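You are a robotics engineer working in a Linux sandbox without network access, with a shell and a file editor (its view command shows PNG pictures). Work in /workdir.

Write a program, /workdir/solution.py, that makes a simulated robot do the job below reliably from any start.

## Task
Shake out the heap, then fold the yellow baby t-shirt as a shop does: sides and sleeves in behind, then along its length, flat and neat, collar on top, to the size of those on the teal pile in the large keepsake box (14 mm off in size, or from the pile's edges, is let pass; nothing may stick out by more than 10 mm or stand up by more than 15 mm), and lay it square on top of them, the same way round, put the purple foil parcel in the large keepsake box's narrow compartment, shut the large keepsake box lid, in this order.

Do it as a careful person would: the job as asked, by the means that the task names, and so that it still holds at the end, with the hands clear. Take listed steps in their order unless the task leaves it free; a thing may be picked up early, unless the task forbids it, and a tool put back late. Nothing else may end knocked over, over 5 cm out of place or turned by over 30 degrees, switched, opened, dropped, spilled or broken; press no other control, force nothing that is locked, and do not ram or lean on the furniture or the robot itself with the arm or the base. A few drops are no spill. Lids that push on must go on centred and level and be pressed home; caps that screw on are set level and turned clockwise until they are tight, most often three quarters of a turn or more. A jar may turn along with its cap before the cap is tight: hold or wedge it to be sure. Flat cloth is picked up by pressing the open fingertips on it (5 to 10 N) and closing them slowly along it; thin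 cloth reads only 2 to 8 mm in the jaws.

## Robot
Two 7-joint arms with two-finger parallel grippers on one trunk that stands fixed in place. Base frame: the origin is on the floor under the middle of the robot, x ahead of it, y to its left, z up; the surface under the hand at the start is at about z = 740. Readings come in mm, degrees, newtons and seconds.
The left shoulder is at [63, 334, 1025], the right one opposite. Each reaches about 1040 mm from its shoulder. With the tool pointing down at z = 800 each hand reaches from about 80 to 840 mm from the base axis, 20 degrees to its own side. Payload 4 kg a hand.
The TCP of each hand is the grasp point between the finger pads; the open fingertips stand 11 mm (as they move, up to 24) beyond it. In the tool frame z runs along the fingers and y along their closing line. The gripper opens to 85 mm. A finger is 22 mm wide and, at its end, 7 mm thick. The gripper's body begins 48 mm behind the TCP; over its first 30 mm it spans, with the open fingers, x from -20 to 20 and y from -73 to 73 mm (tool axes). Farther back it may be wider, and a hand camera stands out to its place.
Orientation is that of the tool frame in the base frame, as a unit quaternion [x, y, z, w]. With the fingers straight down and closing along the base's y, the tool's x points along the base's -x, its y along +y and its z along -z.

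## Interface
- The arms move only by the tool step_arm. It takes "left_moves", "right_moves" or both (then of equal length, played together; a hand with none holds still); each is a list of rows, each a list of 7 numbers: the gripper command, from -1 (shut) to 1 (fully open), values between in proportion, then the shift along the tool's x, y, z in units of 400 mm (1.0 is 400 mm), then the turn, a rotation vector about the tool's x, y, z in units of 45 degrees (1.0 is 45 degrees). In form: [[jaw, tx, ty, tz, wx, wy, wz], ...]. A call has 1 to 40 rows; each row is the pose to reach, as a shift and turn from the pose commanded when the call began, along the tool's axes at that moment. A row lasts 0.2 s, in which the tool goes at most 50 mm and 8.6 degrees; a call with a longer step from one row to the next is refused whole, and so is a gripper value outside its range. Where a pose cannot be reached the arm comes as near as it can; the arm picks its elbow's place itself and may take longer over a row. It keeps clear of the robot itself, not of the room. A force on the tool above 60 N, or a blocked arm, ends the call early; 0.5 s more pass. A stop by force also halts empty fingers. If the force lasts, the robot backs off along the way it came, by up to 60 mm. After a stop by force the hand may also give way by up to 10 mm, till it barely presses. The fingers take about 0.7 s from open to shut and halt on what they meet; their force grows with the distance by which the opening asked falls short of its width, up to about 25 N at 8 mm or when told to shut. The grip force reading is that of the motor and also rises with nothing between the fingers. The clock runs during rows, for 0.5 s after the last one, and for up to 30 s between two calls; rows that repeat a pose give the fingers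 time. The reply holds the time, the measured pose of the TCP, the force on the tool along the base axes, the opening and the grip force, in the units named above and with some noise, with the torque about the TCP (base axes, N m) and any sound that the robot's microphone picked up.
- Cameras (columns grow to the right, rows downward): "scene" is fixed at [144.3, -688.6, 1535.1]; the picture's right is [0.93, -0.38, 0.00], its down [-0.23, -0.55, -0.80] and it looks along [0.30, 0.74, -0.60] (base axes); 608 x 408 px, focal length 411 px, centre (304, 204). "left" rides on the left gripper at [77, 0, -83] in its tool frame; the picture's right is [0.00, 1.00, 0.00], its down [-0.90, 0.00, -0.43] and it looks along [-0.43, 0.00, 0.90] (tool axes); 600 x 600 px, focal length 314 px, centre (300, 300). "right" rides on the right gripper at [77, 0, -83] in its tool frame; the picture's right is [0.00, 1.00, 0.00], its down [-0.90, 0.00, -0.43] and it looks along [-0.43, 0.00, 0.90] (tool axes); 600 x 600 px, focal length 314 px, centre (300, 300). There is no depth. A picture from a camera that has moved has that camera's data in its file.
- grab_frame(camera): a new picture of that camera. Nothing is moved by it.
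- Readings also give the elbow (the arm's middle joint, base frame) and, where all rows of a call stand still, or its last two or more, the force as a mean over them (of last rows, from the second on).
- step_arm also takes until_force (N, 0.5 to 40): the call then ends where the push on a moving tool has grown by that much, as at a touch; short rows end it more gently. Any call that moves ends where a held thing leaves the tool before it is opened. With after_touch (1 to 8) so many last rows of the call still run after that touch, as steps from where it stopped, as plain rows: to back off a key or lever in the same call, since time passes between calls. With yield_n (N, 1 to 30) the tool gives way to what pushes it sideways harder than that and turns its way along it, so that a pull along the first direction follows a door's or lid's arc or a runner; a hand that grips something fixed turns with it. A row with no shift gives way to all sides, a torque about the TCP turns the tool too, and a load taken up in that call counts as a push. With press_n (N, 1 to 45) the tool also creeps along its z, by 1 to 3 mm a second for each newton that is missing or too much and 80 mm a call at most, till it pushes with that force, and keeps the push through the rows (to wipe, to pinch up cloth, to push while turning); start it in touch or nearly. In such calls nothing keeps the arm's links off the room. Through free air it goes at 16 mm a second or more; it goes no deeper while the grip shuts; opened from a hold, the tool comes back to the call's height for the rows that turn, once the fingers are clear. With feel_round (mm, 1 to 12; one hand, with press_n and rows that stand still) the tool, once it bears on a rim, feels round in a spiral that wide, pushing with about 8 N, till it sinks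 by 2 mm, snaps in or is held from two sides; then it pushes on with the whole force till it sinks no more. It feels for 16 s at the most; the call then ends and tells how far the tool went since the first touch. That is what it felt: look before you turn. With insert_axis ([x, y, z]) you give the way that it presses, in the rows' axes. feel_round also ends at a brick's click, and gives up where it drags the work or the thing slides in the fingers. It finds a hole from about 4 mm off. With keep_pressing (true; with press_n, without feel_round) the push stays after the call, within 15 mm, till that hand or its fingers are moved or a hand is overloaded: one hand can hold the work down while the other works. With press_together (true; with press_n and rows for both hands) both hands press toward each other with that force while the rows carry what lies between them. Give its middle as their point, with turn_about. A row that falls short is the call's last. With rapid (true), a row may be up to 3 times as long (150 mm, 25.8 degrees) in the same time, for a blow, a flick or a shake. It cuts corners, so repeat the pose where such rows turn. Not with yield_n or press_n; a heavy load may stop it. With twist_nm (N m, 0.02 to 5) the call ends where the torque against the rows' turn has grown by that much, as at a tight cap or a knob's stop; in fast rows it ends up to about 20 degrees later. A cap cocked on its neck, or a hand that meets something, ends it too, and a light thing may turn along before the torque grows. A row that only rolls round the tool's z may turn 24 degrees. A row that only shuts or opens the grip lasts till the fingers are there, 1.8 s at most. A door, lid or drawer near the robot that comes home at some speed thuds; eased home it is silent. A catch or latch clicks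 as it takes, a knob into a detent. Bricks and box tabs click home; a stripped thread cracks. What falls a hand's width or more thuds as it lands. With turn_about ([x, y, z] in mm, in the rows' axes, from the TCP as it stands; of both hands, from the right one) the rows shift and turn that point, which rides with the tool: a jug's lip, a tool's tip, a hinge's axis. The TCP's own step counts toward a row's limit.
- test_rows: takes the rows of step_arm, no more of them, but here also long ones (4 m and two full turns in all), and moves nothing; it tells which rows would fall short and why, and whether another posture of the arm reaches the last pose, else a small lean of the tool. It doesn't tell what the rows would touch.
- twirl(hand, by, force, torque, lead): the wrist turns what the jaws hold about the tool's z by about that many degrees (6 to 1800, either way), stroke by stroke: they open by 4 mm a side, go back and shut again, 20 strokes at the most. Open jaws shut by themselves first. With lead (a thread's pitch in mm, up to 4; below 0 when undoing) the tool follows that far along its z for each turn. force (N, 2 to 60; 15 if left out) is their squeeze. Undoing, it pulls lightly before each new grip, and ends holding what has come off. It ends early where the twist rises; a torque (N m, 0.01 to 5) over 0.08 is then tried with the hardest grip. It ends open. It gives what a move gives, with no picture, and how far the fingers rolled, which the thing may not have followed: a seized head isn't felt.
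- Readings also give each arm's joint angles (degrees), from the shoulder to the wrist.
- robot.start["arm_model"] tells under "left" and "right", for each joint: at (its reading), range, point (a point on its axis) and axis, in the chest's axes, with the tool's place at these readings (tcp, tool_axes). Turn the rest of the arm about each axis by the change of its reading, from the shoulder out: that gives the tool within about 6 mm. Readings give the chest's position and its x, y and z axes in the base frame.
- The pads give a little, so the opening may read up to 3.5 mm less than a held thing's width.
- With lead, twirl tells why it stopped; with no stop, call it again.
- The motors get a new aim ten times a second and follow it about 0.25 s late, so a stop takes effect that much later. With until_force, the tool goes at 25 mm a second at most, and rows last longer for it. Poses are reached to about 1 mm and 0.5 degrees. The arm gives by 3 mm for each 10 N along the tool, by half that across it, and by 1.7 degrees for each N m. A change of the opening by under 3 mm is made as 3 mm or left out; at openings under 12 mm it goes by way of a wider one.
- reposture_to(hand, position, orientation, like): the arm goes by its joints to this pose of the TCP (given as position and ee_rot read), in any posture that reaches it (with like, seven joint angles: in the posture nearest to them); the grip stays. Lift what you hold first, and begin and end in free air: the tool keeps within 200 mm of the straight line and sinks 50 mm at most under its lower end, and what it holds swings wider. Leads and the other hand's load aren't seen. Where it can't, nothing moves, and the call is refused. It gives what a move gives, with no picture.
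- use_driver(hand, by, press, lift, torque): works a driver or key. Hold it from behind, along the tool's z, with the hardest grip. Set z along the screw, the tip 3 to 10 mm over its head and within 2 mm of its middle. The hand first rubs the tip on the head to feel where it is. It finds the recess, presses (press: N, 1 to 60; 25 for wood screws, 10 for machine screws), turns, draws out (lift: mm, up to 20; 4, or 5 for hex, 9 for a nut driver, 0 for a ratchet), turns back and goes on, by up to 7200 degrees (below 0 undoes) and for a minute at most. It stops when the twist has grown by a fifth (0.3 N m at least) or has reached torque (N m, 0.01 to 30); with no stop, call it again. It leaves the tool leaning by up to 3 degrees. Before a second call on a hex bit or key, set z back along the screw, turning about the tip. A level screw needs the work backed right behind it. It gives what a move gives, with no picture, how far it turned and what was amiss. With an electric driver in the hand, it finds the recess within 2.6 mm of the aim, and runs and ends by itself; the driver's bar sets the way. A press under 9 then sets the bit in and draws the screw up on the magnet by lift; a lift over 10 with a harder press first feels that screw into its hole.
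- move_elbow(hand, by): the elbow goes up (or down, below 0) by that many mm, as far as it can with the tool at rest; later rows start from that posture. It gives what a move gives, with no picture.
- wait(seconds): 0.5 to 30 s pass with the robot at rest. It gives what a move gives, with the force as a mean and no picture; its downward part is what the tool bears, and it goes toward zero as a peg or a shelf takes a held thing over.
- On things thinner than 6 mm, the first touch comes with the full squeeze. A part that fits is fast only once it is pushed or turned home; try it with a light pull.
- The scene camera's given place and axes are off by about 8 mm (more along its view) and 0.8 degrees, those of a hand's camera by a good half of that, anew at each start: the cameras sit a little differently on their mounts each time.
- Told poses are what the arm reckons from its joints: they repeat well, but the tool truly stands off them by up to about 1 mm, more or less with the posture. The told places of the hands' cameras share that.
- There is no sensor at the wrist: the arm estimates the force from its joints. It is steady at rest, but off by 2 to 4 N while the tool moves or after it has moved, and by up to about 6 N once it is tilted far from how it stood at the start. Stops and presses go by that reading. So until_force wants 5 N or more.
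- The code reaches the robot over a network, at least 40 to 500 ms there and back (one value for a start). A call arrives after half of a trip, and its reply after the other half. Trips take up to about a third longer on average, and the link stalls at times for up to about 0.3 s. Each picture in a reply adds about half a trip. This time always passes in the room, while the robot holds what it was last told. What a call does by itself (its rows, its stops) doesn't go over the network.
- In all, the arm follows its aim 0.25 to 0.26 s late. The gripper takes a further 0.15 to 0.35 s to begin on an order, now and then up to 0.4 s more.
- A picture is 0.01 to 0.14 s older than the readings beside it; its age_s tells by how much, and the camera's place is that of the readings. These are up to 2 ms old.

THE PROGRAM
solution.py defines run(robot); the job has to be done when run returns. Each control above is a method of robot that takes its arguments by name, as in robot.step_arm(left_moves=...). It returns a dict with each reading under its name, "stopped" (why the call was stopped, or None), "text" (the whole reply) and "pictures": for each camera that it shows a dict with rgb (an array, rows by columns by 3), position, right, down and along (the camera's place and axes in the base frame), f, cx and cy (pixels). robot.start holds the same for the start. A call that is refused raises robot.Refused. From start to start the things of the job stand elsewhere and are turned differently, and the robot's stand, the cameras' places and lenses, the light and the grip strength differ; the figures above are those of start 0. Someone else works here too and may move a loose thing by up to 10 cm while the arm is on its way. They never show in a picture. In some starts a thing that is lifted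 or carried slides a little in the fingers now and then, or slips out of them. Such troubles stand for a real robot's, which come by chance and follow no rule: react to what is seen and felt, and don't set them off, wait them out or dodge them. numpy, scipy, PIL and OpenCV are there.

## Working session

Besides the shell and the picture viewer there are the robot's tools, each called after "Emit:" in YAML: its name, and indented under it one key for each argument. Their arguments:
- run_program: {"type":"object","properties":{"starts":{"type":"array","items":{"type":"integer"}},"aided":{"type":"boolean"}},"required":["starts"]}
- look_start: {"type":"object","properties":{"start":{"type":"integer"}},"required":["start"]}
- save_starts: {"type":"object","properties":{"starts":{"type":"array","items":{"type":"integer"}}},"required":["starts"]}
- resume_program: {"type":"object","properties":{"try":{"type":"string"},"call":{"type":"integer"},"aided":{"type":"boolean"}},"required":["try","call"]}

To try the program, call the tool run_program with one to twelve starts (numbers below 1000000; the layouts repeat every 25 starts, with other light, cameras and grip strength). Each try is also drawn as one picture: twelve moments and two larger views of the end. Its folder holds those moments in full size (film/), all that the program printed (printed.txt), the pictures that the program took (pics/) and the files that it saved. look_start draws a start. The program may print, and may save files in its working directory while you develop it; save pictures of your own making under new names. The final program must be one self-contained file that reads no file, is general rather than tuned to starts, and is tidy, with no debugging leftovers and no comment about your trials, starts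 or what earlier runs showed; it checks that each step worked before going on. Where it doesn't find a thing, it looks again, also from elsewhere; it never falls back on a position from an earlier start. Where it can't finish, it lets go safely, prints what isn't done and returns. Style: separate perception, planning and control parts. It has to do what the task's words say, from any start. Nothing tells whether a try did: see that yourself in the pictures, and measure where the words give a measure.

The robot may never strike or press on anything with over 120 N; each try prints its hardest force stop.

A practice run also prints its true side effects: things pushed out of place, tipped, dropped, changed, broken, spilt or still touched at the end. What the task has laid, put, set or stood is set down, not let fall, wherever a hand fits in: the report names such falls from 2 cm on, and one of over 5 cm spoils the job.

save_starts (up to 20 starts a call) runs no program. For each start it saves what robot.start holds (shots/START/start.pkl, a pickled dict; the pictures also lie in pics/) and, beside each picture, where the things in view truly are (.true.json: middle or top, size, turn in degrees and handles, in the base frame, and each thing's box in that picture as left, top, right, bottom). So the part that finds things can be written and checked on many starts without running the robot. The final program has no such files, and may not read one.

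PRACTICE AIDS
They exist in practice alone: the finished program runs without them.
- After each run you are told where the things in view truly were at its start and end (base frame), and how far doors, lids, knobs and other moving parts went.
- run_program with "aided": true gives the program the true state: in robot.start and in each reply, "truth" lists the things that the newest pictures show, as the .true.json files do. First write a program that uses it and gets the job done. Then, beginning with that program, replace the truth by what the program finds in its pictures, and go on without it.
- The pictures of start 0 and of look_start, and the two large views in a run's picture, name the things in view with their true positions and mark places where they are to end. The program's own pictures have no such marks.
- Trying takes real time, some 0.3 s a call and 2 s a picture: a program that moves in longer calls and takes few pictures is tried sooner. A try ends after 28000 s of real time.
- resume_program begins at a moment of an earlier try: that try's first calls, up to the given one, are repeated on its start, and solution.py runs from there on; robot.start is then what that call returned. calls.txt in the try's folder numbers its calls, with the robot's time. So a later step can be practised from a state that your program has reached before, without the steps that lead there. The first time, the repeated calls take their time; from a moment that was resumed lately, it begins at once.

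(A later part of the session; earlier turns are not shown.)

```bash
cd /workdir; ls; ls dev src; wc src/*; cat dev/mk.sh dev/v.py dev/build.py; cat dev/tail.py
```

```text
__pycache__
dev
pics
runs
shots
solution.py
src
start0
view
dev:
S.py
__pycache__
build.py
clr.py
ctl.py
dry.py
dryv.py
e1.py
e10.py
e11.py
e12.py
e13.py
e14.py
e15.py
e2.py
e3.py
e4.py
e5.py
e6.py
ed.py
edges.json
exp005.py
exp006.py
exp007.py
exp010.py
fake.py
geo.py
kin.py
lastpics.py
lg.py
looks.py
mk.sh
mkr.sh
mkres.py
mont.py
relief.py
res_state.py
rr.py
show.py
summ.py
sv.py
t1.py
t10.py
t11.py
t12.py
t12e.py
t13.py
t14.py
t15.py
t16.py
t17.py
t2.py
t20.py
t21.py
t22.py
t23.py
t24.py
t25.py
t26.py
t27.py
t28.py
t29.py
t3.py
t30.py
t31.py
t32.py
t33.py
t34.py
t35.py
t36.py
t37.py
t4.py
t40.py
t41.py
t42.py
t43.py
t44.py
t45.py
t46.py
t47.py
t48.py
t5.py
t6.py
t7.py
t8.py
t9.py
tail.py
v.py
vlib.py
vr.py

src:
p0_head.py
p1_see.py
p2_plan.py
p3_move.py
p4_job.py
   96   382  2959 src/p0_head.py
  578  3604 29446 src/p1_see.py
  438  3086 24419 src/p2_plan.py
  173  1080  9666 src/p3_move.py
  576  3164 30871 src/p4_job.py
 1861 11316 97361 total
#!/bin/bash
# usage: mk.sh variantfile
cd /workdir/dev && cat tail.py $1 > /tmp/tail_all.py && python3 build.py /tmp/tail_all.py && python3 -m py_compile /workdir/solution.py && echo built
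def variant(job): return []
import glob,sys
parts=sorted(glob.glob('/workdir/src/p[0-9]*.py'))
src=''.join(open(p).read() for p in parts)
open('/workdir/dev/S.py','w').write(src)
if __name__=='__main__' and len(sys.argv)>1:
    extra=open(sys.argv[1]).read() if sys.argv[1]!='final' else ''
    open('/workdir/solution.py','w').write(src+extra)


# ---------------------------------------------------------------- dev only
import os, re, sys, time, pickle, traceback
np.set_printoptions(precision=1, suppress=True, linewidth=250)
START = int(re.search(r'start(\d+)', os.getcwd()).group(1))
REC = []
def log(*a):
    with open('log.txt', 'a') as f: f.write(' '.join(str(x) for x in a) + '\n')
def where():
    f = sys._getframe(); names = []
    while f:
        if isinstance(f.f_locals.get('self'), Job) and f.f_code.co_name[0] != '<': names.append(f.f_code.co_name)
        f = f.f_back
    return names
class Proxy:
    def __init__(s, r): s.r = r; s.start = r.start; s.Refused = r.Refused; s.n = 0; s.t0 = time.time(); s.job = None; s.t = 0
    def __getattr__(s, name):
        def call(**k):
            s.n += 1; w = where()
            try: r = getattr(s.r, name)(**k)
            except s.Refused as e:
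                log(s.n, 'REFUSED', name, w, e); s.n -= 1; raise
            head = '%d [%.0f|%.0f] %s' % (s.n, r.get('t', s.t), time.time() - s.t0, '<'.join(w[:3])); J = s.job
            if name == 'grab_frame':
                T = {t['name']: t for t in r.get('truth', [])}; c = k['camera']
                import copy
                REC.append(dict(n=s.n, cam=c, where=w, truth=T, mount=J.hands.mount[c].copy(),
                                state={a: (lambda v: (v.origin, v.yaw) if isinstance(v, Frame) else v)(getattr(J, a)) for a in ('table', 'bounds', 'box', 'pile', 'parcel', 'shirt', 'lane')},
                                pose=dict(J.hands.pose)))
                pickle.dump(REC, open('rec.pkl', 'wb')); log(head, 'PIC', c)
            else:
                s.t = r['t']; out = []
                for h in HANDS:
                    if h + '_moves' in k or k.get('hand') == h or name == 'wait':
                        R = Rotation.from_quat(r[h + '_ee_rot']).as_matrix(); x = pose_of(np.array(r[h + '_position']) + TIP * R[:, 2], R)
                        e = np.array(r[h + '_elbow']) - J.planner.arms[h].links(x, R)[0]
                        out.append('%s%s F%s w%.1f el%.0f q%s g%.1f' % (h[0], x, np.array(r[h + '_ft_force']), r[h + '_gripper_width'], length(e), np.array(r[h + '_joint angles']).round().astype(int), r[h + '_grip_force']))
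                notes = [l for l in r['text'].split('\n') if re.search('reach|sound|short|left the|heard|clear of', l)]
                log(head, name[:4], len(k.get('left_moves', k.get('right_moves', []))), *out, 'STOP ' + str(r['stopped']) if r['stopped'] else '', *['!! ' + l for l in notes])
            return r
        return call
def run(robot):
    P = Proxy(robot); job = P.job = Job(P)
    for step in variant(job):
        try: getattr(job, step)()
        except Exception as e:
            log('FAILED', step, traceback.format_exc()); print('FAILED', step, repr(e)[:100])
            if step == 'survey': return
            try:
                job.hands.set_jaws(HANDS, 60.); job.hands.follow({h: [shifted(job.hands.pose[h], 60 * UP)] for h in HANDS}); job.furnish()
            except Exception: pass

_old_put = Job.put_down_cloth
def _put(self):
    log('SETBACK', repr(sys.exc_info()[1])[:160], [x.name for x in traceback.extract_tb(sys.exc_info()[2])] if sys.exc_info()[2] else ''); return _old_put(self)
Job.put_down_cloth = _put
```

```bash
cd /workdir; cat src/p0_head.py src/p4_job.py
```

```text
"""Shake out and fold the yellow t-shirt, lay it on the pile in the keepsake box, put the
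parcel in the narrow compartment and shut the lid.

Units are mm and degrees, in the base frame.  The parts are: geometry, perception (pictures to
places), planning (places to collision-free hand paths), control (paths to robot calls), and
the job, which strings them together and checks each step.
"""
from contextlib import suppress
from dataclasses import dataclass
from itertools import combinations, cycle, permutations, product

import cv2
import numpy as np
from scipy.ndimage import distance_transform_edt, map_coordinates
from scipy.optimize import least_squares, minimize
from scipy.signal import find_peaks
from scipy.spatial.transform import Rotation

HANDS = ('left', 'right')
SIDE = {'left': 1, 'right': -1}
OTHER = {'left': 'right', 'right': 'left'}
UP = np.array([0., 0., 1.])

NOMINAL_TABLE = 740.
BOX_HALF = np.array([120.5, 138.3])     # front to hinge, side to side
BOX_HEIGHT = 84.
BOX_WALL = 6.
SLOT_OFFSET = -101.                   # middle of the narrow compartment, across the box
SLOT_WIDTH = 62.
SLOT_FLOOR = 42.
DIVIDER_OFFSET = -68.
DIVIDER_HEIGHT = 64.
LID_LENGTH = 242.
LID_THICKNESS = 20.
LID_OPEN = 102.
PILE_HEIGHT = 44.
PILE_SIZE = np.array([178., 163.])    # collar to fold, side to side
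PARCEL_SIZE = np.array([90., 40., 36.])
SHIRT_LENGTH = 355.
SHIRT_WIDTH = 257.
SHIRT_SPAN = 400.
SHIRT_THICKNESS = 20.                 # when folded


class Setback(Exception):
    """A step did not go as planned."""


# ======================================================================================
# Geometry
# ======================================================================================

def wrap(angle, period=360.):
    return (angle + period / 2) % period - period / 2


def heading(angle):
    """Level unit vector(s) of a compass angle."""
    a = np.radians(angle)
    return np.stack([np.cos(a), np.sin(a), np.zeros_like(a)], -1)


def bearing(v):
    v = np.asarray(v, float)
    return np.degrees(np.arctan2(v[..., 1], v[..., 0]))


def length(v):
    return np.linalg.norm(v, axis=-1)


def unit(v):
    return v / np.maximum(length(v), 1e-9)[..., None]


@dataclass
class Frame:
    """A level frame: u runs along its yaw, v to the left of that."""
    origin: np.ndarray
    yaw: float

    @property
    def axes(self):
        return np.array([heading(self.yaw), heading(self.yaw + 90.), UP])

    def at(self, u, v, height=0.):
        return self.origin + np.stack(np.broadcast_arrays(u, v, height), -1) @ self.axes

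    def local(self, points):
        return (np.asarray(points) - self.origin) @ self.axes.T


def lid_point(box, out, across, angle=LID_OPEN, above=0.):
    """A point of the lid, `out` from the hinge and `above` its underside."""
    c, s = np.cos(np.radians(angle)), np.sin(np.radians(angle))
    return box.at(BOX_HALF[0] - out * c + above * s, across, BOX_HEIGHT + out * s + above * c)


# ======================================================================================
# The job
# ======================================================================================

STATIONS = ((400., 365., 490., 0.), (450., 365., 410., 80.), (450., 250., 410., -80.),
            (430., 600., 450., 40.), (580., 400., 470., 0.), (400., 170., 500., -20.))
FOLDING_ROUNDS = 5
SPREADING_MOVES = 12
STRIP_HALF = 75.            # half the shirt's width once its sides are folded in
PARCEL_JAWS = (36., 32.3)   # a light squeeze of the parcel as it stands, or as it lies on its side


class Job:
    def __init__(self, robot):
        self.table = NOMINAL_TABLE
        self.planner = Planner(robot.start, Room(self.table))
        self.hands = Hands(robot, self.planner)
        self.bounds = self.box = self.pile = self.parcel = self.shirt = self.lane = None

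    # ---- looking -----------------------------------------------------------------------

    def furnish(self, parcel=True, **box_state):
        self.planner.room = Room(self.table, self.box, self.parcel if parcel else None, **box_state)

    def send(self, hand, goal, opening=None, beside=None, later=()):
        """One hand goes to a pose, and the other out of its way, also for its later poses."""
        parking = self.planner.parking(OTHER[hand], goal if beside is None else beside, [goal, *later])
        self.hands.travel({hand: goal, OTHER[hand]: parking}, opening)

    def nearer_hand(self, point):
        return 'left' if point[1] > 0 else 'right'

    def inspect(self, hand, target, distance, sight=-UP, roll=None):
        self.send(hand, self.planner.viewpoint(hand, target, distance, sight, roll), WIDE_OPEN, target)
        return self.hands.look(hand)

    def overviews(self):
        """Pictures of the whole table, more of them each time they are asked for."""
        views = {hand: [] for hand in HANDS}
        for count, (x, y, height, roll) in enumerate(STATIONS, 1):
            goals = {hand: pose((x, SIDE[hand] * y, self.table + height), SIDE[hand] * roll, 11., 0.) for hand in HANDS}
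            self.hands.travel(goals, WIDE_OPEN)
            for hand in HANDS:
                views[hand].append(self.hands.look(hand))
            if count >= 3:
                yield views

    def search(self, find, name):
        """Look over the whole table till `find` makes something of the pictures."""
        for views in self.overviews():
            found = find(views['left'] + views['right'])
            if found is not None:
                return found
        raise Setback(f'the {name} was not found')

    def on_table(self, point):
        near, far, right, left = self.bounds
        return near - 20. < point[0] < far and right < point[1] < left

    def parcel_in(self, pictures):
        """The parcel on the table or, where it has fallen there, on the pile."""
        places = [(self.table, lambda at: self.on_table(at) and not inside_box(self.box, at))]
        if self.pile:
            places.append((self.pile.origin[2] + SHIRT_THICKNESS, lambda at: length(self.pile.local(at)[:2]) < 95.))
        return next(filter(None, (find_parcel(p, *place) for p in pictures for place in places)), None)

    def shirt_in(self, pictures):
        return locate_shirt(pictures, self.table, self.bounds, self.box)

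    def survey(self):
        """Find the table, box, shirt and parcel, and learn how the cameras sit."""
        x, y, height, roll = STATIONS[0]
        for hand in HANDS:
            self.hands.reposture(hand, pose((x, SIDE[hand] * y, self.table + height), roll, 11.))
        for views in self.overviews():
            pictures = views['left'] + views['right']
            self.bounds, self.box = find_table(pictures, self.table), locate_box(pictures, self.table)
            if self.bounds and self.box:
                self.parcel, self.shirt = self.parcel_in(pictures), self.shirt_in(pictures)
                if self.parcel and self.shirt is not None:
                    break
        else:
            raise Setback('the box, the shirt and the parcel were not all found')
        self.choose_lane()
        for hand, target, roll in (('right', self.shirt, None), ('right', self.shirt, 60.),
                                   ('left', self.parcel.origin, None), ('left', self.lane.at(250., 0.), 0.)):
            views[hand].append(self.inspect(hand, target, 310., roll=roll))
        self.feel_table()
        for hand in HANDS:
            self.hands.mount[hand] = calibrate_mount([p.raw for p in views[hand]], self.table)
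        self.parcel = self.parcel_in([Picture(p.raw, self.hands.mount['left']) for p in views['left'][::-1]]) or self.parcel
        self.measure_box()
        self.choose_lane()

    def choose_lane(self):
        self.furnish()
        self.lane = plan_lane(self.table, self.bounds[0], self.box, self.parcel, self.hands.robot.start)

    def feel_table(self):
        hand, spot = 'left', self.lane.at(200., 0., 25.)
        self.hands.travel({hand: pose(spot + 30. * UP, self.lane.yaw)}, 0.)
        above = self.hands.pose[hand]
        self.hands.follow({hand: [shifted(above, -35. * UP)]})
        height = self.hands.touch_down(hand, 40.)
        self.hands.follow({hand: [above]})
        if height is None:
            raise Setback('the table was not felt')
        self.table = height

    def box_view(self, distance=400.):
        return self.inspect('right', self.box.at(-10., 0., BOX_HEIGHT), distance, roll=self.box.yaw)

    def measure_box(self, covered=False):
        """Place box and pile exactly, wherever they stand by now; a covered pile is taken to go with the box."""
        pile_place = covered and self.box.local(self.pile.origin)
        for distance in (400., 460., 360., 500.):
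            picture = self.box_view(distance)
            rough = locate_box([picture], self.table, covered)
            box = rough and refine_box(picture, rough)
            self.box = box or rough or self.box
            pile = Frame(self.box.at(*pile_place), self.box.yaw) if covered else box and find_pile(picture, box)
            self.pile = pile or self.pile
            self.furnish()
            if box and pile and length((box.origin - picture.place)[:2]) < 160.:
                return
        raise Setback('the box and its pile could not be measured')

    def keep_track(self, pictures):
        """Notice, in pictures taken for the shirt, that the parcel or the box has been moved."""
        parcel = self.parcel_in(pictures)
        parcel_moved = parcel and length(parcel.origin - self.parcel.origin) > 25.
        box_moved = any(pile_moved(p, self.pile) for p in pictures)
        if parcel_moved:
            self.parcel = parcel
        if box_moved:
            self.measure_box()
        if parcel_moved or box_moved:
            self.choose_lane()

    def shirt_outline(self):
        """The shirt's outline, wherever it lies on the table."""
        for _ in range(3):
            if length(self.shirt - self.lane.at(230., 0.)) < 170.:
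                hand, target, distance, roll = 'left', self.lane.at(230., 0.), 500., self.lane.yaw
                sights = [tilt * heading(roll) - UP for tilt in (.24, -.1)]
            else:
                hand, target, distance, roll = self.nearer_hand(self.shirt - self.box.origin), self.shirt, 350., None
                sights = [-UP, .35 * heading(60.) - UP]
            pictures = [self.inspect(hand, target, distance, sight, roll) for sight in sights]
            self.keep_track(pictures)
            found = self.shirt_in(pictures)
            if found is None:
                self.shirt = self.search(self.shirt_in, 'shirt')
                continue
            footprint = Footprint(pictures, found, self.bounds, self.box)
            if footprint.cut_off:
                pictures.append(self.inspect(hand, footprint.middle - 40. * heading(0.), 570.))
                footprint = Footprint(pictures, found, self.bounds, self.box)
            self.shirt = footprint.middle
            return footprint
        raise Setback('the shirt was not found')

    def measure_stack(self):
        diagonal = self.pile.axes[0] - self.pile.axes[1]
        return Stack([self.inspect('right', self.pile.at(0., 0., 20.), 310., tilt * diagonal - UP, self.pile.yaw)
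                      for tilt in (.2, 0., -.2)], self.pile)

    # ---- shaking out -------------------------------------------------------------------

    def take_cloth(self, runs, opening, press=3.5):
        """Pinch the cloth at the first poses of the hands' runs."""
        grips = {hand: run[0] for hand, run in runs.items()}
        goals = {hand: shifted(grip, HOVER * UP) for hand, grip in grips.items()}
        for hand, run in runs.items():
            goals.setdefault(OTHER[hand], self.planner.parking(OTHER[hand], run[0], run))
        self.hands.travel(goals, opening)
        for deeper in (0., 1.5):
            if self.hands.pinch(grips, opening, press + deeper):
                return
            self.hands.release(grips, opening, rise=40.)
        raise Setback('the cloth slipped from the pinch')

    def carry_cloth(self, ways, *args, **options):
        holding = [hand for hand in ways if self.hands.opening[hand] == 0]
        self.hands.carry(ways, *args, **options)
        if not all(self.hands.holds_cloth(hand) for hand in holding):
            raise Setback('the shirt slipped from a hand')

    def hang_by(self, cuff, inward):
        """Lift the shirt by a cuff with the right hand and hang it where the left can get at it."""
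        options = self.planner.grip_options('right', [cuff + 10. * heading(inward)], [inward - 18., inward + 162.], 90., 40., 12.)
        runs = self.planner.decide([{'right': options}], 40.)
        self.take_cloth(runs, 40.)
        grip = runs['right'][0]
        hang = np.array([max(self.bounds[0] + 135., 420.), np.clip(self.lane.origin[1] - 50., -60., 150.), self.table + 510.])
        if hang[1] < self.box.at(0., BOX_HALF[1])[1] + 80.:
            hang[0] = min(hang[0], self.box.at(-30., BOX_HALF[1])[0])
        way = [shifted(grip, (-20., 0., 160.))]
        for v, height, roll, lean, toward in ((-BOX_HALF[1] - 130., 470., grip[3], 30., 0.), (0., 540., 60., 55., 40.)):
            point = self.box.at(-40., v, height)
            if grip[1] - 60. < point[1] < hang[1] - 80.:
                way.append(pose(point, roll, lean, toward))
        way.append(pose(hang, 90., 55., 75.))
        self.carry_cloth({'right': way, 'left': [self.planner.parking('left', hang, way)] * len(way)},
                         (15., 15., 15., 15., 12., 12.), 45.)

    def catch_other_cuff(self, pick):
        """With the left hand, take a low end of the hanging shirt: the outer (max) or the inner one (min)."""
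        grip = self.hands.pose['right'][:3]
        views = plan_side_views(self.planner, grip)
        for depth in (20., 40., 55.):
            pictures = []
            for view in views:
                self.hands.travel({'left': view}, WIDE_OPEN)
                pictures.append(self.hands.look('left'))
            tips = hanging_tips(pictures, grip)
            if not tips:
                continue
            goal = withdrawn(np.r_[pick(tips, key=lambda tip: tip[0] + tip[1]) + 26. * UP, view[3:]], -depth)
            self.hands.opening['left'] = 60.
            self.hands.carry({'left': [withdrawn(goal, 100.), goal]}, (0., 0., 0., 4., 4., 4.), 30.)
            with suppress(Setback):
                self.hands.set_jaws(['left'], 0.)
            if self.hands.holds_cloth('left'):
                return
            self.hands.follow({'left': [withdrawn(self.hands.pose['left'], 120.)]}, 30., 60.)
        raise Setback('the hanging shirt was not caught')

    def shake_and_lay(self, held, lifts, lays, opening=24., wipe=40.):
        """Raise the shirt between both hands, shake it and draw it over the table's edge onto the lane."""
        half = length(self.hands.pose['left'][:3] - self.hands.pose['right'][:3]) / 2

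        def ways(steps):
< truncated lines 332-397 >
...self.hands.release([hand], 20., wipe * unit(points[1] - points[0]) + 8. * UP)

    def fold_side(self, frame, side, footprint):
        """Fold in one side, first at the hem and then by the sleeve; returns the outline that is left."""
        for _ in range(5):
            corner, sleeve = extreme(footprint, frame, 1., side), extreme(footprint, frame, 0., side, (30., 200.))
            if side * corner[1] > 100.:
                self.turn_over(frame, corner[0] - 17., corner[1] - side * 4., STRIP_HALF + 4., 11., 22.)
            elif side * sleeve[1] > 112.:
                self.turn_over(frame, sleeve[0] + 12., sleeve[1] - side * 8., STRIP_HALF + 7., 13., 25.)
            else:
                return footprint
            footprint = self.shirt_outline()
        raise Setback('a side of the shirt would not stay folded')

    def stroke_in(self, strip, side, u, edge):
        """Rake a bulging edge inward with the open fingertips."""
        drag = np.clip(12. + 2. * (edge - STRIP_HALF), 20., 50.)
        points = strip.at(u, side * (edge + np.array([4., -12., -12. - drag])), [36., 8., 6.])
        hand, run = self.planner.either_hand(points, [strip.yaw + 90., strip.yaw - 90.], 36., play=20., lean_most=30.)
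        self.send(hand, shifted(run[0], 25. * UP), 36., later=run)
        self.hands.follow({hand: [*run, shifted(run[-1], 50. * UP)]}, 12.)

    def pat(self, frame, spots, depth, opening, favourite):
        """Press the cloth down with the open fingertips, to that height over the frame."""
        hand, run = self.planner.either_hand([frame.at(*spot, depth) for spot in spots], [frame.yaw], opening,
                                             favourite, lean_most=30., stiffness=60.)
        self.send(hand, shifted(run[0], 60. * UP), opening, later=run)
        self.hands.follow({hand: [shifted(at, above * UP) for at in run for above in (45., 11., 0., 0., 45.)]}, 25.)

    def neaten_strip(self, frame, footprint):
        """Bring the folded sides to an even width and pat them flat; returns the strip's frame and outline."""
        stations = np.arange(70., 311., 10.)
        for _ in range(3):
            frame = strip_frame(footprint, frame)
            edges = {side: reach_across(footprint, frame, side, stations) for side in (1, -1)}
            bulging = [side for side, edge in edges.items() if edge.max() > STRIP_HALF + 4.]
            if not bulging:
                break
            for side in bulging:
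                widest = edges[side].max()
                self.stroke_in(frame, side, np.median(stations[edges[side] > widest - 2.]), widest)
            footprint = self.shirt_outline()
        self.pat(frame, [(70., 30.), (70., -30.), (105., 0.), (135., 25.), (135., -25.), (235., -35.), (235., 35.)], 3., 44., 'left')
        footprint = self.shirt_outline()
        return strip_frame(footprint, frame), footprint

    def gather_shoulders(self, strip, goals):
        """With the hem in the hands, take up the shoulders from under it, and lift a little."""
        missing = HANDS
        for press in (3., 4., 5.):
            self.hands.gather({hand: goals[hand] for hand in missing}, -strip.axes[0], SHOULDER_BITE - 10., press)
            self.carry_cloth({hand: [shifted(goal, strip.axes.T @ by) for by in ((15., 0., 45.), (62., 0., 95.))]
                              for hand, goal in goals.items()}, (0., 0., 0., 8., 12., 12.), 32.)
            pictures = [self.hands.look(hand) for hand in HANDS]
            places = {hand: strip.local(goal[:3]) for hand, goal in goals.items()}
            lags = {hand: u - nearest_cloth(pictures, strip, v) for hand, (u, v, _) in places.items()}
            missing = [hand for hand in HANDS if lags[hand] > -22.]
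            if not missing:
                return
            onward = np.clip(SHOULDER_BITE - 4. - max(lags.values()), 0., 50.) * strip.axes[0]
            goals = {hand: shifted(goal, onward) for hand, goal in goals.items()}
            self.carry_cloth({hand: [shifted(goal, 25. * UP)] for hand, goal in goals.items()}, (0., 0., 0., 8., 12., 12.), 32.)
        raise Setback('the shoulders were not caught')

    def fold_onto_pile(self, strip, footprint):
        """Bring the hem to the shoulders, lift both and draw the shirt onto the pile, so that its front comes up."""
        end = reach_along(footprint, strip, 0.)
        half = np.clip(min(reach_across(footprint, strip, side, end - 20.) for side in (1, -1)) - 14., 44., 52.)
        hem_u = {hand: reach_along(footprint, strip, side * half) - 7. for hand, side in SIDE.items()}
        self.furnish(hollow=True)
        runs, cost = plan_last_fold(self.planner, strip, self.pile, hem_u, half)
        if cost > Planner.HOPELESS:
            raise Setback('the hem lies out of reach')
        self.take_cloth(runs, 34.)
        self.carry_cloth({hand: flip_arc(run[0], run[2], 28., 0.) for hand, run in runs.items()}, (0., 0., 0., 8., 12., 12.), 32.)
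        self.gather_shoulders(strip, {hand: run[2] for hand, run in runs.items()})
        self.carry_cloth({hand: run[3:8] for hand, run in runs.items()}, (0., 0., 0., 8., 12., 12.), 32.)
        if any(pile_moved(self.hands.look(hand), self.pile) for hand in HANDS):
            raise Setback('the box has been moved')
        self.carry_cloth({hand: run[8:] for hand, run in runs.items()}, (0., 0., 0., 8., 12., 12.), 32.)
        self.hands.release(HANDS, 24., 46. * heading(self.pile.yaw), 90.)
        self.furnish()

    def neaten_stack(self):
        """Pat down what stands up on the pile; returns how the shirt lies in the end."""
        stack = self.measure_stack()
        for _ in range(2):
            spots = stack.bumps(SHIRT_THICKNESS + 10., ((-56., -48.), (66., 48.)))
            if stack.flaws()['standing up'] < .85 or not spots or stack.flaws()['shape'] > 2.:
                break
            self.furnish(hollow=True)
            self.pat(self.pile, spots, 6., 36., 'right')
            self.furnish()
            stack = self.measure_stack()
        return stack

    def stack_shirt(self):
        """Fold the shirt onto the pile, anew if need be; returns what is still amiss."""
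        for rounds_left in reversed(range(FOLDING_ROUNDS)):
            try:
                flat = self.spread_shirt()
                footprint = flat.footprint
                for side in (-1, 1):
                    footprint = self.fold_side(flat.frame, side, footprint)
                strip, footprint = self.neaten_strip(flat.frame, footprint)
                self.measure_box()
                self.fold_onto_pile(strip, footprint)
                flaws = [name for name, share in self.neaten_stack().flaws().items() if share > 1.]
                if not flaws or not rounds_left:
                    return flaws
            except Setback:
                self.put_down_cloth()
            with suppress(Setback):
                self.take_shirt_back()
        raise Setback('the shirt could not be folded')

    # ---- parcel and lid ----------------------------------------------------------------

    def slot(self):
        return Frame(self.box.at(0., SLOT_OFFSET + 1.5, SLOT_FLOOR), self.box.yaw)

    def measure_parcel(self):
        """Look at the parcel closely, wherever it lies by now."""
        self.furnish(parcel=False)
        for distance in (300., 480., 300.):
            hand = self.nearer_hand(self.parcel.origin + (0., 100., 0.))
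            seen = self.parcel_in([self.inspect(hand, self.parcel.origin, distance)])
            if seen:
                return seen
            if distance > 400.:
                self.parcel = self.search(self.parcel_in, 'parcel')
        raise Setback('the parcel was not found')

    def take_parcel(self, hand, pick):
        self.send(hand, shifted(pick, HOVER * UP), 70.)
        seen = self.parcel_in([self.hands.look(hand)])
        if not seen or length(seen.origin - self.parcel.origin) > 6. or abs(wrap(seen.yaw - self.parcel.yaw, 180.)) > 6.:
            self.parcel = seen or self.parcel
            raise Setback('the parcel has been moved')
        if self.hands.follow({hand: [pick]}, 5., until_force=8.):
            raise Setback('a finger came down on something')
        for opening in PARCEL_JAWS:
            self.hands.set_jaws([hand], opening)
            if self.hands.holds_parcel(hand):
                break
        self.hands.follow({hand: [shifted(pick, 70. * UP)]}, 20.)
        if not self.hands.holds_parcel(hand):
            raise Setback('the parcel was missed')

    def set_down_parcel(self, hand, place, in_box):
        """Lower the held parcel till it stands, and let go; not where something is in the way."""
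        over = self.table + BOX_HEIGHT + 60. - self.hands.pose[hand][2]
        if in_box and over > 0:
            self.hands.follow({hand: [shifted(self.hands.pose[hand], over * UP)]}, 30.)
        self.send(hand, shifted(place, 80. * UP))
        if not self.hands.holds_parcel(hand):
            raise Setback('the parcel slipped from the hand')
        if in_box and pile_moved(self.hands.look(hand), self.pile, covered=True):
            return False
        self.hands.follow({hand: [shifted(place, 62. * UP)]}, 20.)
        height = self.hands.touch_down(hand, 72.)
        landed = not in_box or height is not None and height - place[2] < 16.
        if landed:
            self.hands.set_jaws([hand], PARCEL_SIZE[1] + 6.)
        self.hands.follow({hand: [shifted(place, 80. * UP)]}, 15.)
        return landed

    def move_parcel(self):
        """Bring the parcel to its compartment, or to a place from which that is easier; returns whether it is in."""
        self.parcel = self.measure_parcel()
        self.furnish(parcel=False, hollow=inside_box(self.box, self.parcel.origin))
        relay = Frame(self.lane.at(190., -60.), self.lane.yaw)
        plans = [(*plan_transfer(self.planner, hand, self.parcel, target), hand, target is not relay)
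                 for hand in HANDS for target in (self.slot(), relay)]
        (pick, place), _, hand, direct = min(plans, key=lambda plan: plan[1] + 5. * (not plan[3]))
        self.take_parcel(hand, pick)
        if direct and self.set_down_parcel(hand, place, True):
            self.parcel = self.slot()
            return parcel_in_slot(self.inspect('right', self.parcel.at(0., 0., PARCEL_SIZE[2]), 300., roll=self.box.yaw), self.parcel)
        self.set_down_parcel(hand, np.r_[relay.at(0., 0., PARCEL_SIZE[2] - PARCEL_BITE), place[3:]] if direct else place, False)
        self.parcel = relay
        if direct:
            self.measure_box(covered=True)
        return False

    def stow_parcel(self):
        for _ in range(8):
            try:
                if self.move_parcel():
                    return
            except Setback:
                self.let_go(70.)
        raise Setback('the parcel could not be put in')

    def shut_lid(self):
        for _ in range(3):
            with suppress(Setback):
                self.measure_box(covered=True)
            try:
                self.planner.room = Room(self.table)
                hand, way = plan_lid(self.planner, self.box)
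                self.furnish()
                self.send(hand, way[0], 60., self.box.origin, way[1:])
                self.hands.follow({hand: way[1:2]}, 20.)
                self.hands.set_jaws([hand], LID_JAWS)
                self.hands.follow({hand: way[2:-2]}, 22.)
                self.hands.follow({hand: way[-2:]}, 10.)
            except Setback:
                self.let_go(60.)
            if lid_is_shut(self.box_view(), self.box):
                return
        raise Setback('the lid could not be shut')

    # ---- setbacks ----------------------------------------------------------------------

    def let_go(self, opening):
        """Open the jaws, and draw back the hands that are low."""
        self.hands.wait(.5)
        with suppress(Setback):
            self.hands.follow({hand: [here, here, withdrawn(here, 60. * (here[2] < self.table + 160.))]
                               for hand, here in self.hands.pose.items()}, 30., opening)

    def put_down_cloth(self):
        """Lay what the hands still hold on the lane, and let go."""
        self.furnish()
        self.hands.wait(.5)
        aloft = [hand for hand in HANDS if self.hands.opening[hand] == 0 and self.hands.holds_cloth(hand)
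                 and self.hands.pose[hand][2] > self.table + 45.]
        with suppress(Setback):
            if aloft:
                hand, other, here = aloft[0], OTHER[aloft[0]], self.hands.pose[aloft[0]]
                way = [self.planner.arms[hand].unwound(pose(self.lane.at(u, 0., height), self.lane.yaw - SIDE[hand] * 45., 20., 0.))
                       for u, height in ((140., 440.), (60., 310.), (290., 60.), (320., 15.))]
                self.hands.set_jaws([other], 40.)
                self.hands.travel({hand: np.r_[here[:2], max(here[2], way[0][2]), here[3:]],
                                   other: self.planner.parking(other, self.lane.origin, way)})
                self.hands.travel({hand: way[0]})
                self.hands.shake([hand], heading(self.lane.yaw))
                self.hands.carry({hand: way[1:]})
                self.shirt = self.lane.at(230., 0.)
        self.let_go(40.)

    def take_shirt_back(self):
        """Lift the shirt out of the box, if it lies there, and lay it on the lane."""
        surface = self.measure_stack().surface
        self.furnish(hollow=True)
        points = self.pile.at(*surface.T)
        points = points[inside_box(self.box, points, -30.) & (self.planner.room.distance(points * [1, 1, 0] + self.pile.origin * UP) > 36.)]
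        if not len(points):
            return
        spot = points[length((points - self.pile.at(-55., 0.))[:, :2]).argmin()]
        hand, (above,) = self.planner.either_hand([spot + 20. * UP], [self.pile.yaw], 40., 'right', lean_most=30., stiffness=60.)
        self.send(hand, shifted(above, HOVER * UP), 40.)
        self.hands.follow({hand: [above]})
        height = self.hands.touch_down(hand, above[2] - self.pile.origin[2] + 2., 7.)
        try:
            self.hands.pinch({hand: np.r_[above[:2], (height or self.pile.origin[2]) + 2., above[3:]]}, 40., 2.)
            self.carry_cloth({hand: [shifted(above, self.pile.axes.T @ by) for by in ((0., 0., 80.), (-30., 0., 300.))]})
        finally:
            self.put_down_cloth()


def run(robot):
    job = Job(robot)
    steps = [('looking over the table', job.survey), ('folding the shirt onto the pile', job.stack_shirt),
             ('putting the parcel in', job.stow_parcel), ('shutting the lid', job.shut_lid)]
    for done, (name, step) in enumerate(steps):
        try:
            flaws = step()
        except Setback as setback:
            job.let_go(60.)
            print(f"Stopped, as {setback}. Not done: {'; '.join(name for name, _ in steps[done:])}.")
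            return
        if flaws:
            print(f"Not done well enough: {name} ({', '.join(flaws)}).")
```

```bash
cd /workdir; sed -n 228,305p src/p4_job.py; cat src/p3_move.py
```

```text
            self.hands.follow({'left': [withdrawn(self.hands.pose['left'], 120.)]}, 30., 60.)
        raise Setback('the hanging shirt was not caught')

    def shake_and_lay(self, held, lifts, lays, opening=24., wipe=40.):
        """Raise the shirt between both hands, shake it and draw it over the table's edge onto the lane."""
        half = length(self.hands.pose['left'][:3] - self.hands.pose['right'][:3]) / 2

        def ways(steps):
            return {hand: [np.r_[self.lane.at(u, SIDE[hand] * half, height), held[hand][3:]] for u, height in steps]
                    for hand in HANDS}

        self.carry_cloth(ways(lifts), (0., 0., 0., 12., 14., 14.))
        self.hands.shake(HANDS, heading(self.lane.yaw))
        self.carry_cloth(ways(lays), (0., 0., 0., 12., 14., 14.))
        self.shirt = self.lane.at(230., 0.)
        self.hands.release(HANDS, opening, wipe * heading(self.lane.yaw))

    def lay_by_cuffs(self, footprint, cuff, pick):
        self.hang_by(cuff, bearing(footprint.middle - cuff))
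        self.catch_other_cuff(pick)
        held = {hand: pose(UP, self.lane.yaw - SIDE[hand] * 90., 18.) for hand in HANDS}
        self.shake_and_lay(held, [(145., 410.)], [(-5., 340.), (5., 270.), (120., 190.), (260., 60.), (310., 25.), (322., 12.)], 38., 12.)

    def lay_by_edge(self, corners, lays):
        """Take two places of an edge, one in each hand, and lay the shirt anew with that edge farthest off."""
        corners = sorted(corners, key=lambda p: -self.lane.local(p)[1])
        across = bearing(corners[0] - corners[1])
        options = {hand: self.planner.grip_options(hand, [corner], [across + 180. * (hand == 'left'), across + 180. * (hand == 'right')])
                   for hand, corner in zip(HANDS, corners)}
        runs = self.planner.decide([options], 38.)
        self.take_cloth(runs, 38.)
        held = {hand: turned(run[0], UP, wrap(self.lane.yaw + 90. - across)) for hand, run in runs.items()}
        self.shake_and_lay(held, [(np.mean(self.lane.local(corners)[:, 0]) / 2 + 80., 160.), (145., 390.)], lays)

    def lay_by_hem(self, hem, width):
        self.lay_by_edge(hem.at(9., np.array([1., -1.]) * (width / 2 - 16.)),
                         [(-5., 380.), (0., 315.), (275., 52.), (337., 20.), (352., 7.)])

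    def lay_by_shoulders(self, footprint, frame, half):
        along = np.arange(-30., 120.)
        corners = [frame.at(along[footprint.covers(frame.at(along, v)).argmax()] + 12., v) for v in (half, -half)]
        self.lay_by_edge(corners, [(0., 375.), (8., 300.), (130., 215.), (300., 70.), (370., 22.), (385., 8.)])

    def spread_shirt(self):
        """Shake the shirt out till it lies flat on its face with the collar toward the robot."""
        leniency, picks = 1., cycle((max, max, min, max, min))
        for _ in range(SPREADING_MOVES):
            footprint = self.shirt_outline()
            hem, width = find_hem(footprint) or (None, None)
            try:
                if hem is None:
                    self.lay_by_cuffs(footprint, heap_cuffs(footprint)[0], next(picks))
                elif abs(wrap(hem.yaw - self.lane.yaw)) < 90.:
                    self.lay_by_hem(hem, width)
                elif footprint.print_area > 60:
                    self.lay_by_cuffs(footprint, hem.at(*extreme(footprint, hem, .3, -1.)), max)
                elif (flat := FlatShirt(footprint, hem, width)).flaw < leniency:
                    return flat
                else:
                    leniency += .15
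                    self.lay_by_shoulders(footprint, flat.frame, 85.)
            except Setback:
                self.put_down_cloth()
        raise Setback('the shirt could not be spread flat')

    # ---- folding -----------------------------------------------------------------------

    def turn_over(self, frame, u, v, crease, drop, wipe):
        """One hand pinches an edge at (u, v) and turns it over to the other side of a lengthwise crease."""
        points = frame.at(u, [v, 2 * np.sign(v) * crease - v])
        hand, run = self.planner.either_hand(points, [frame.yaw, frame.yaw + 180.], 32., play=45., stiffness=14.)
        self.take_cloth({hand: run}, 32.)
        self.carry_cloth({hand: flip_arc(*run, drop, 35.)}, (0., 0., 0., 0., 18., 18.), 25.)
        self.hands.release([hand], 20., wipe * unit(points[1] - points[0]) + 8. * UP)

    def fold_side(self, frame, side, footprint):
        """Fold in one side, first at the hem and then by the sleeve; returns the outline that is left."""
        for _ in range(5):


# ======================================================================================
# Control
# ======================================================================================

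class Hands:
    """Drives the arms along poses and keeps track of what they were last told."""

    def __init__(self, robot, planner):
        self.robot, self.planner, self.reading = robot, planner, robot.start
        self.pose = {hand: self.measured(hand) for hand in HANDS}
        self.opening = {hand: min(self.width(hand), WIDE_OPEN) for hand in HANDS}
        self.mount = {hand: np.zeros(6) for hand in HANDS}

    def width(self, hand):
        return self.reading[hand + '_gripper_width']

    def holds_cloth(self, hand):
        return self.width(hand) > .9

    def holds_parcel(self, hand):
        return self.width(hand) > self.opening[hand] + 1.2

    def measured(self, hand):
        axes = Rotation.from_quat(self.reading[hand + '_ee_rot']).as_matrix()
        tip = np.array(self.reading[hand + '_position']) + TIP * axes[:, 2]
        facing = self.planner.arms[hand].facing(pose_of(tip, axes))
        return pose_of(tip, axes, facing - SIDE[hand] * self.reading[hand + '_joint angles'][6])

    def look(self, hand):
        return Picture(self.robot.grab_frame(camera=hand)['pictures'][hand], self.mount[hand])

    def play(self, tracks, **options):
        """Run rows of (pose, opening); returns whether a wanted touch ended them."""
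        count = max(map(len, tracks.values()))
        tracks = {hand: rows + rows[-1:] * (count - len(rows)) for hand, rows in tracks.items()}
        for first in range(0, count, 40):
            batch = {hand: rows[first:first + 40] for hand, rows in tracks.items()}
            moves = {hand + '_moves': [self.row(hand, *row) for row in rows] for hand, rows in batch.items()}
            try:
                self.reading = self.robot.step_arm(**moves, **options)
            except self.robot.Refused as refusal:
                raise Setback(f'a move was refused: {refusal}') from refusal
            for hand, rows in batch.items():
                self.pose[hand], self.opening[hand] = rows[-1]
            astray = max(length(self.measured(hand)[:3] - self.pose[hand][:3]) for hand in batch) > 15.
            if self.reading['stopped'] or astray:
                self.pose.update({hand: self.measured(hand) for hand in batch})
                if 'until_force' in options and self.reading['stopped']:
                    return True
                raise Setback(f"a move ended early: {self.reading['stopped'] or 'out of reach'}")
        return False

    def row(self, hand, goal, opening):
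        here, there = tool_axes(self.pose[hand]), tool_axes(goal)
        shift = (goal[:3] - TIP * there[:, 2] - self.pose[hand][:3] + TIP * here[:, 2]) @ here
        turn = Rotation.from_matrix(here.T @ there).as_rotvec(degrees=True)
        return np.r_[np.clip(2 * opening / WIDE_OPEN - 1., -1., 1.), shift / 400., turn / 45.].tolist()

    def tracks(self, ways, pace=45., opening=None):
        """Rows through the hands' waypoints, which they pass together."""
        ways = {hand: [self.pose[hand], *way] for hand, way in ways.items()}
        tracks = {hand: [] for hand in ways}
        for k in range(min(map(len, ways.values())) - 1):
            count = max(row_count(way[k], way[k + 1], pace) for way in ways.values())
            for hand, way in ways.items():
                width = self.opening[hand] if opening is None else opening
                tracks[hand] += [(way[k] + (way[k + 1] - way[k]) * (i + 1) / count, width) for i in range(count)]
        return tracks

    def follow(self, ways, pace=45., opening=None, **options):
        return self.play(self.tracks(ways, pace, opening), **options)

    def eased(self, ways, slack):
        """Waypoints bent by their slack as far as reach and clearance need it, and what they still lack."""
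        count = len(next(iter(ways.values())))
        given = np.array([[self.pose[hand], *ways.get(hand, [self.pose[hand]] * count)] for hand in HANDS])
        slacks = np.zeros_like(given)
        slacks[[hand in ways for hand in HANDS], 1:] = slack
        eased, short = self.planner.ease(given, slacks, self.opening)
        return {hand: eased[i, 1:] for i, hand in enumerate(HANDS) if hand in ways}, short

    def carry(self, ways, slack=(0., 0., 0., 0., 14., 14.), pace=40.):
        self.mend_postures()
        ways, short = self.eased(ways, slack)
        if short > 16.:
            raise Setback('there is no free way for the hands')
        self.follow(ways, pace)

    def travel(self, goals, opening=None):
        """Go to the goals by a free way."""
        goals = {hand: self.planner.arms[hand].unwound(goal) for hand, goal in goals.items()}
        widths = {hand: self.opening[hand] if opening is None or hand not in goals else opening for hand in HANDS}
        ways, short = self.planner.route(self.pose, goals, widths)
        if short > 12.:
            raise Setback('there is no free way for the hands')
        self.mend_postures()
        tracks = self.tracks({hand: ways[i, 1:] for i, hand in enumerate(HANDS) if hand in goals}, 48., opening)
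        for hand, rows in tracks.items():
            rows[:len(rows) // 3] = [(at, min(width, self.opening[hand])) for at, width in rows[:len(rows) // 3]]
        self.play(tracks)
        self.mend_postures()

    def mend_postures(self):
        """Bring an arm whose elbow or wrist has wandered back to the posture that is planned with."""
        for hand, here in list(self.pose.items()):
            arm = self.planner.arms[hand]
            off = arm.links(here, tool_axes(here))[0] - self.reading[hand + '_elbow']
            flipped = self.reading[hand + '_joint angles'][5] < -35.
            with suppress(self.robot.Refused, Setback):
                if flipped and self.opening[hand] > 0 and here[2] > self.planner.room.table + 360.:
                    self.reposture(hand, here)
                elif length(off) > 70. and length(here[4:]) < 70.:
                    self.reading = self.robot.move_elbow(hand=hand, by=float(off[2] + 6.))

    def reposture(self, hand, goal):
        arm = self.planner.arms[hand]
        goal = arm.unwound(goal)
        axes = tool_axes(goal)
        try:
            self.reading = self.robot.reposture_to(
                hand=hand, position=(goal[:3] - TIP * axes[:, 2]).tolist(),
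                orientation=Rotation.from_matrix(axes).as_quat().tolist(),
                like=[float(q) for q in arm.elbow_up_joints(goal)])
        except self.robot.Refused as refusal:
            raise Setback(f'a change of posture was refused: {refusal}') from refusal
        self.pose[hand] = self.measured(hand) if self.reading['stopped'] else goal

    def set_jaws(self, hands, opening):
        self.play({hand: [(self.pose[hand], opening)] for hand in hands})

    def wait(self, seconds):
        self.reading = self.robot.wait(seconds=seconds)

    def touch_down(self, hand, depth, force=6.):
        """Lower a hand till it touches something; returns its tip's height, or None."""
        touched = self.follow({hand: [shifted(self.pose[hand], -depth * UP)]}, 3., until_force=force)
        return self.measured(hand)[2] if touched else None

    def pinch(self, goals, opening=40., press=3.5):
        """From just above the goals, press the open fingertips on the cloth and shut them along it."""
        tracks = self.tracks({hand: [pressing(goal, opening, press - 26.)] for hand, goal in goals.items()}, 40., opening)
        for hand, goal in goals.items():
            tracks[hand] += [(pressing(goal, opening, press - above), opening) for above in (14., 7., 3., 0., 0.)]
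            tracks[hand] += [(pressing(goal, width, press), width) for width in (.68 * opening, 14., 0.)]
        self.play(tracks)
        return all(self.holds_cloth(hand) for hand in goals)

    def gather(self, goals, toward, opening, press):
        """Pin the held edge at the goals with one finger, while the other reaches out and draws in what lies below."""
        strokes = [(0., 9.), (0., 6.), *((width, 6.) for width in np.linspace(14., opening, 4)), (opening, 6.),
                   (opening, 3.), (opening, 0.), (opening, 0.), *((width, 0.) for width in np.arange(opening - 4., 11., -4.)), (0., 0.)]
        tracks = self.tracks({hand: [pressing(goal, 0., press - 16.)] for hand, goal in goals.items()}, 30.)
        for hand, goal in goals.items():
            closing = tool_axes(goal)[:, 1]
            closing *= np.sign(closing @ toward)
            tracks[hand] += [(pressing(shifted(goal, closing * width / 2), width, press - above), width) for width, above in strokes]
            tracks[hand] += tracks[hand][-1:]
        self.play(tracks)
        return all(self.holds_cloth(hand) for hand in goals)

    def shake(self, hands, direction):
        """Flap what the hands hold."""
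        swing = [-100., 0., -100., 0., -100., 0., -50., -50.]
        self.play({hand: [(shifted(self.pose[hand], d * direction), 0.) for d in swing] for hand in hands}, rapid=True)

    def release(self, hands, opening, onward=np.zeros(3), rise=60.):
        """Open the jaws and draw them along the cloth, which rolls its edge out, then lift them off."""
        way = [.35 * onward, .7 * onward, onward, 1.1 * onward + .15 * rise * UP, 1.1 * onward + rise * UP]
        self.opening.update(dict.fromkeys(hands, opening))
        ways, _ = self.eased({hand: [shifted(self.pose[hand], by) for by in way] for hand in hands}, (0., 0., 0., 0., 5., 5.))
        self.follow({hand: [self.pose[hand], *ways[hand]] for hand in hands})
```

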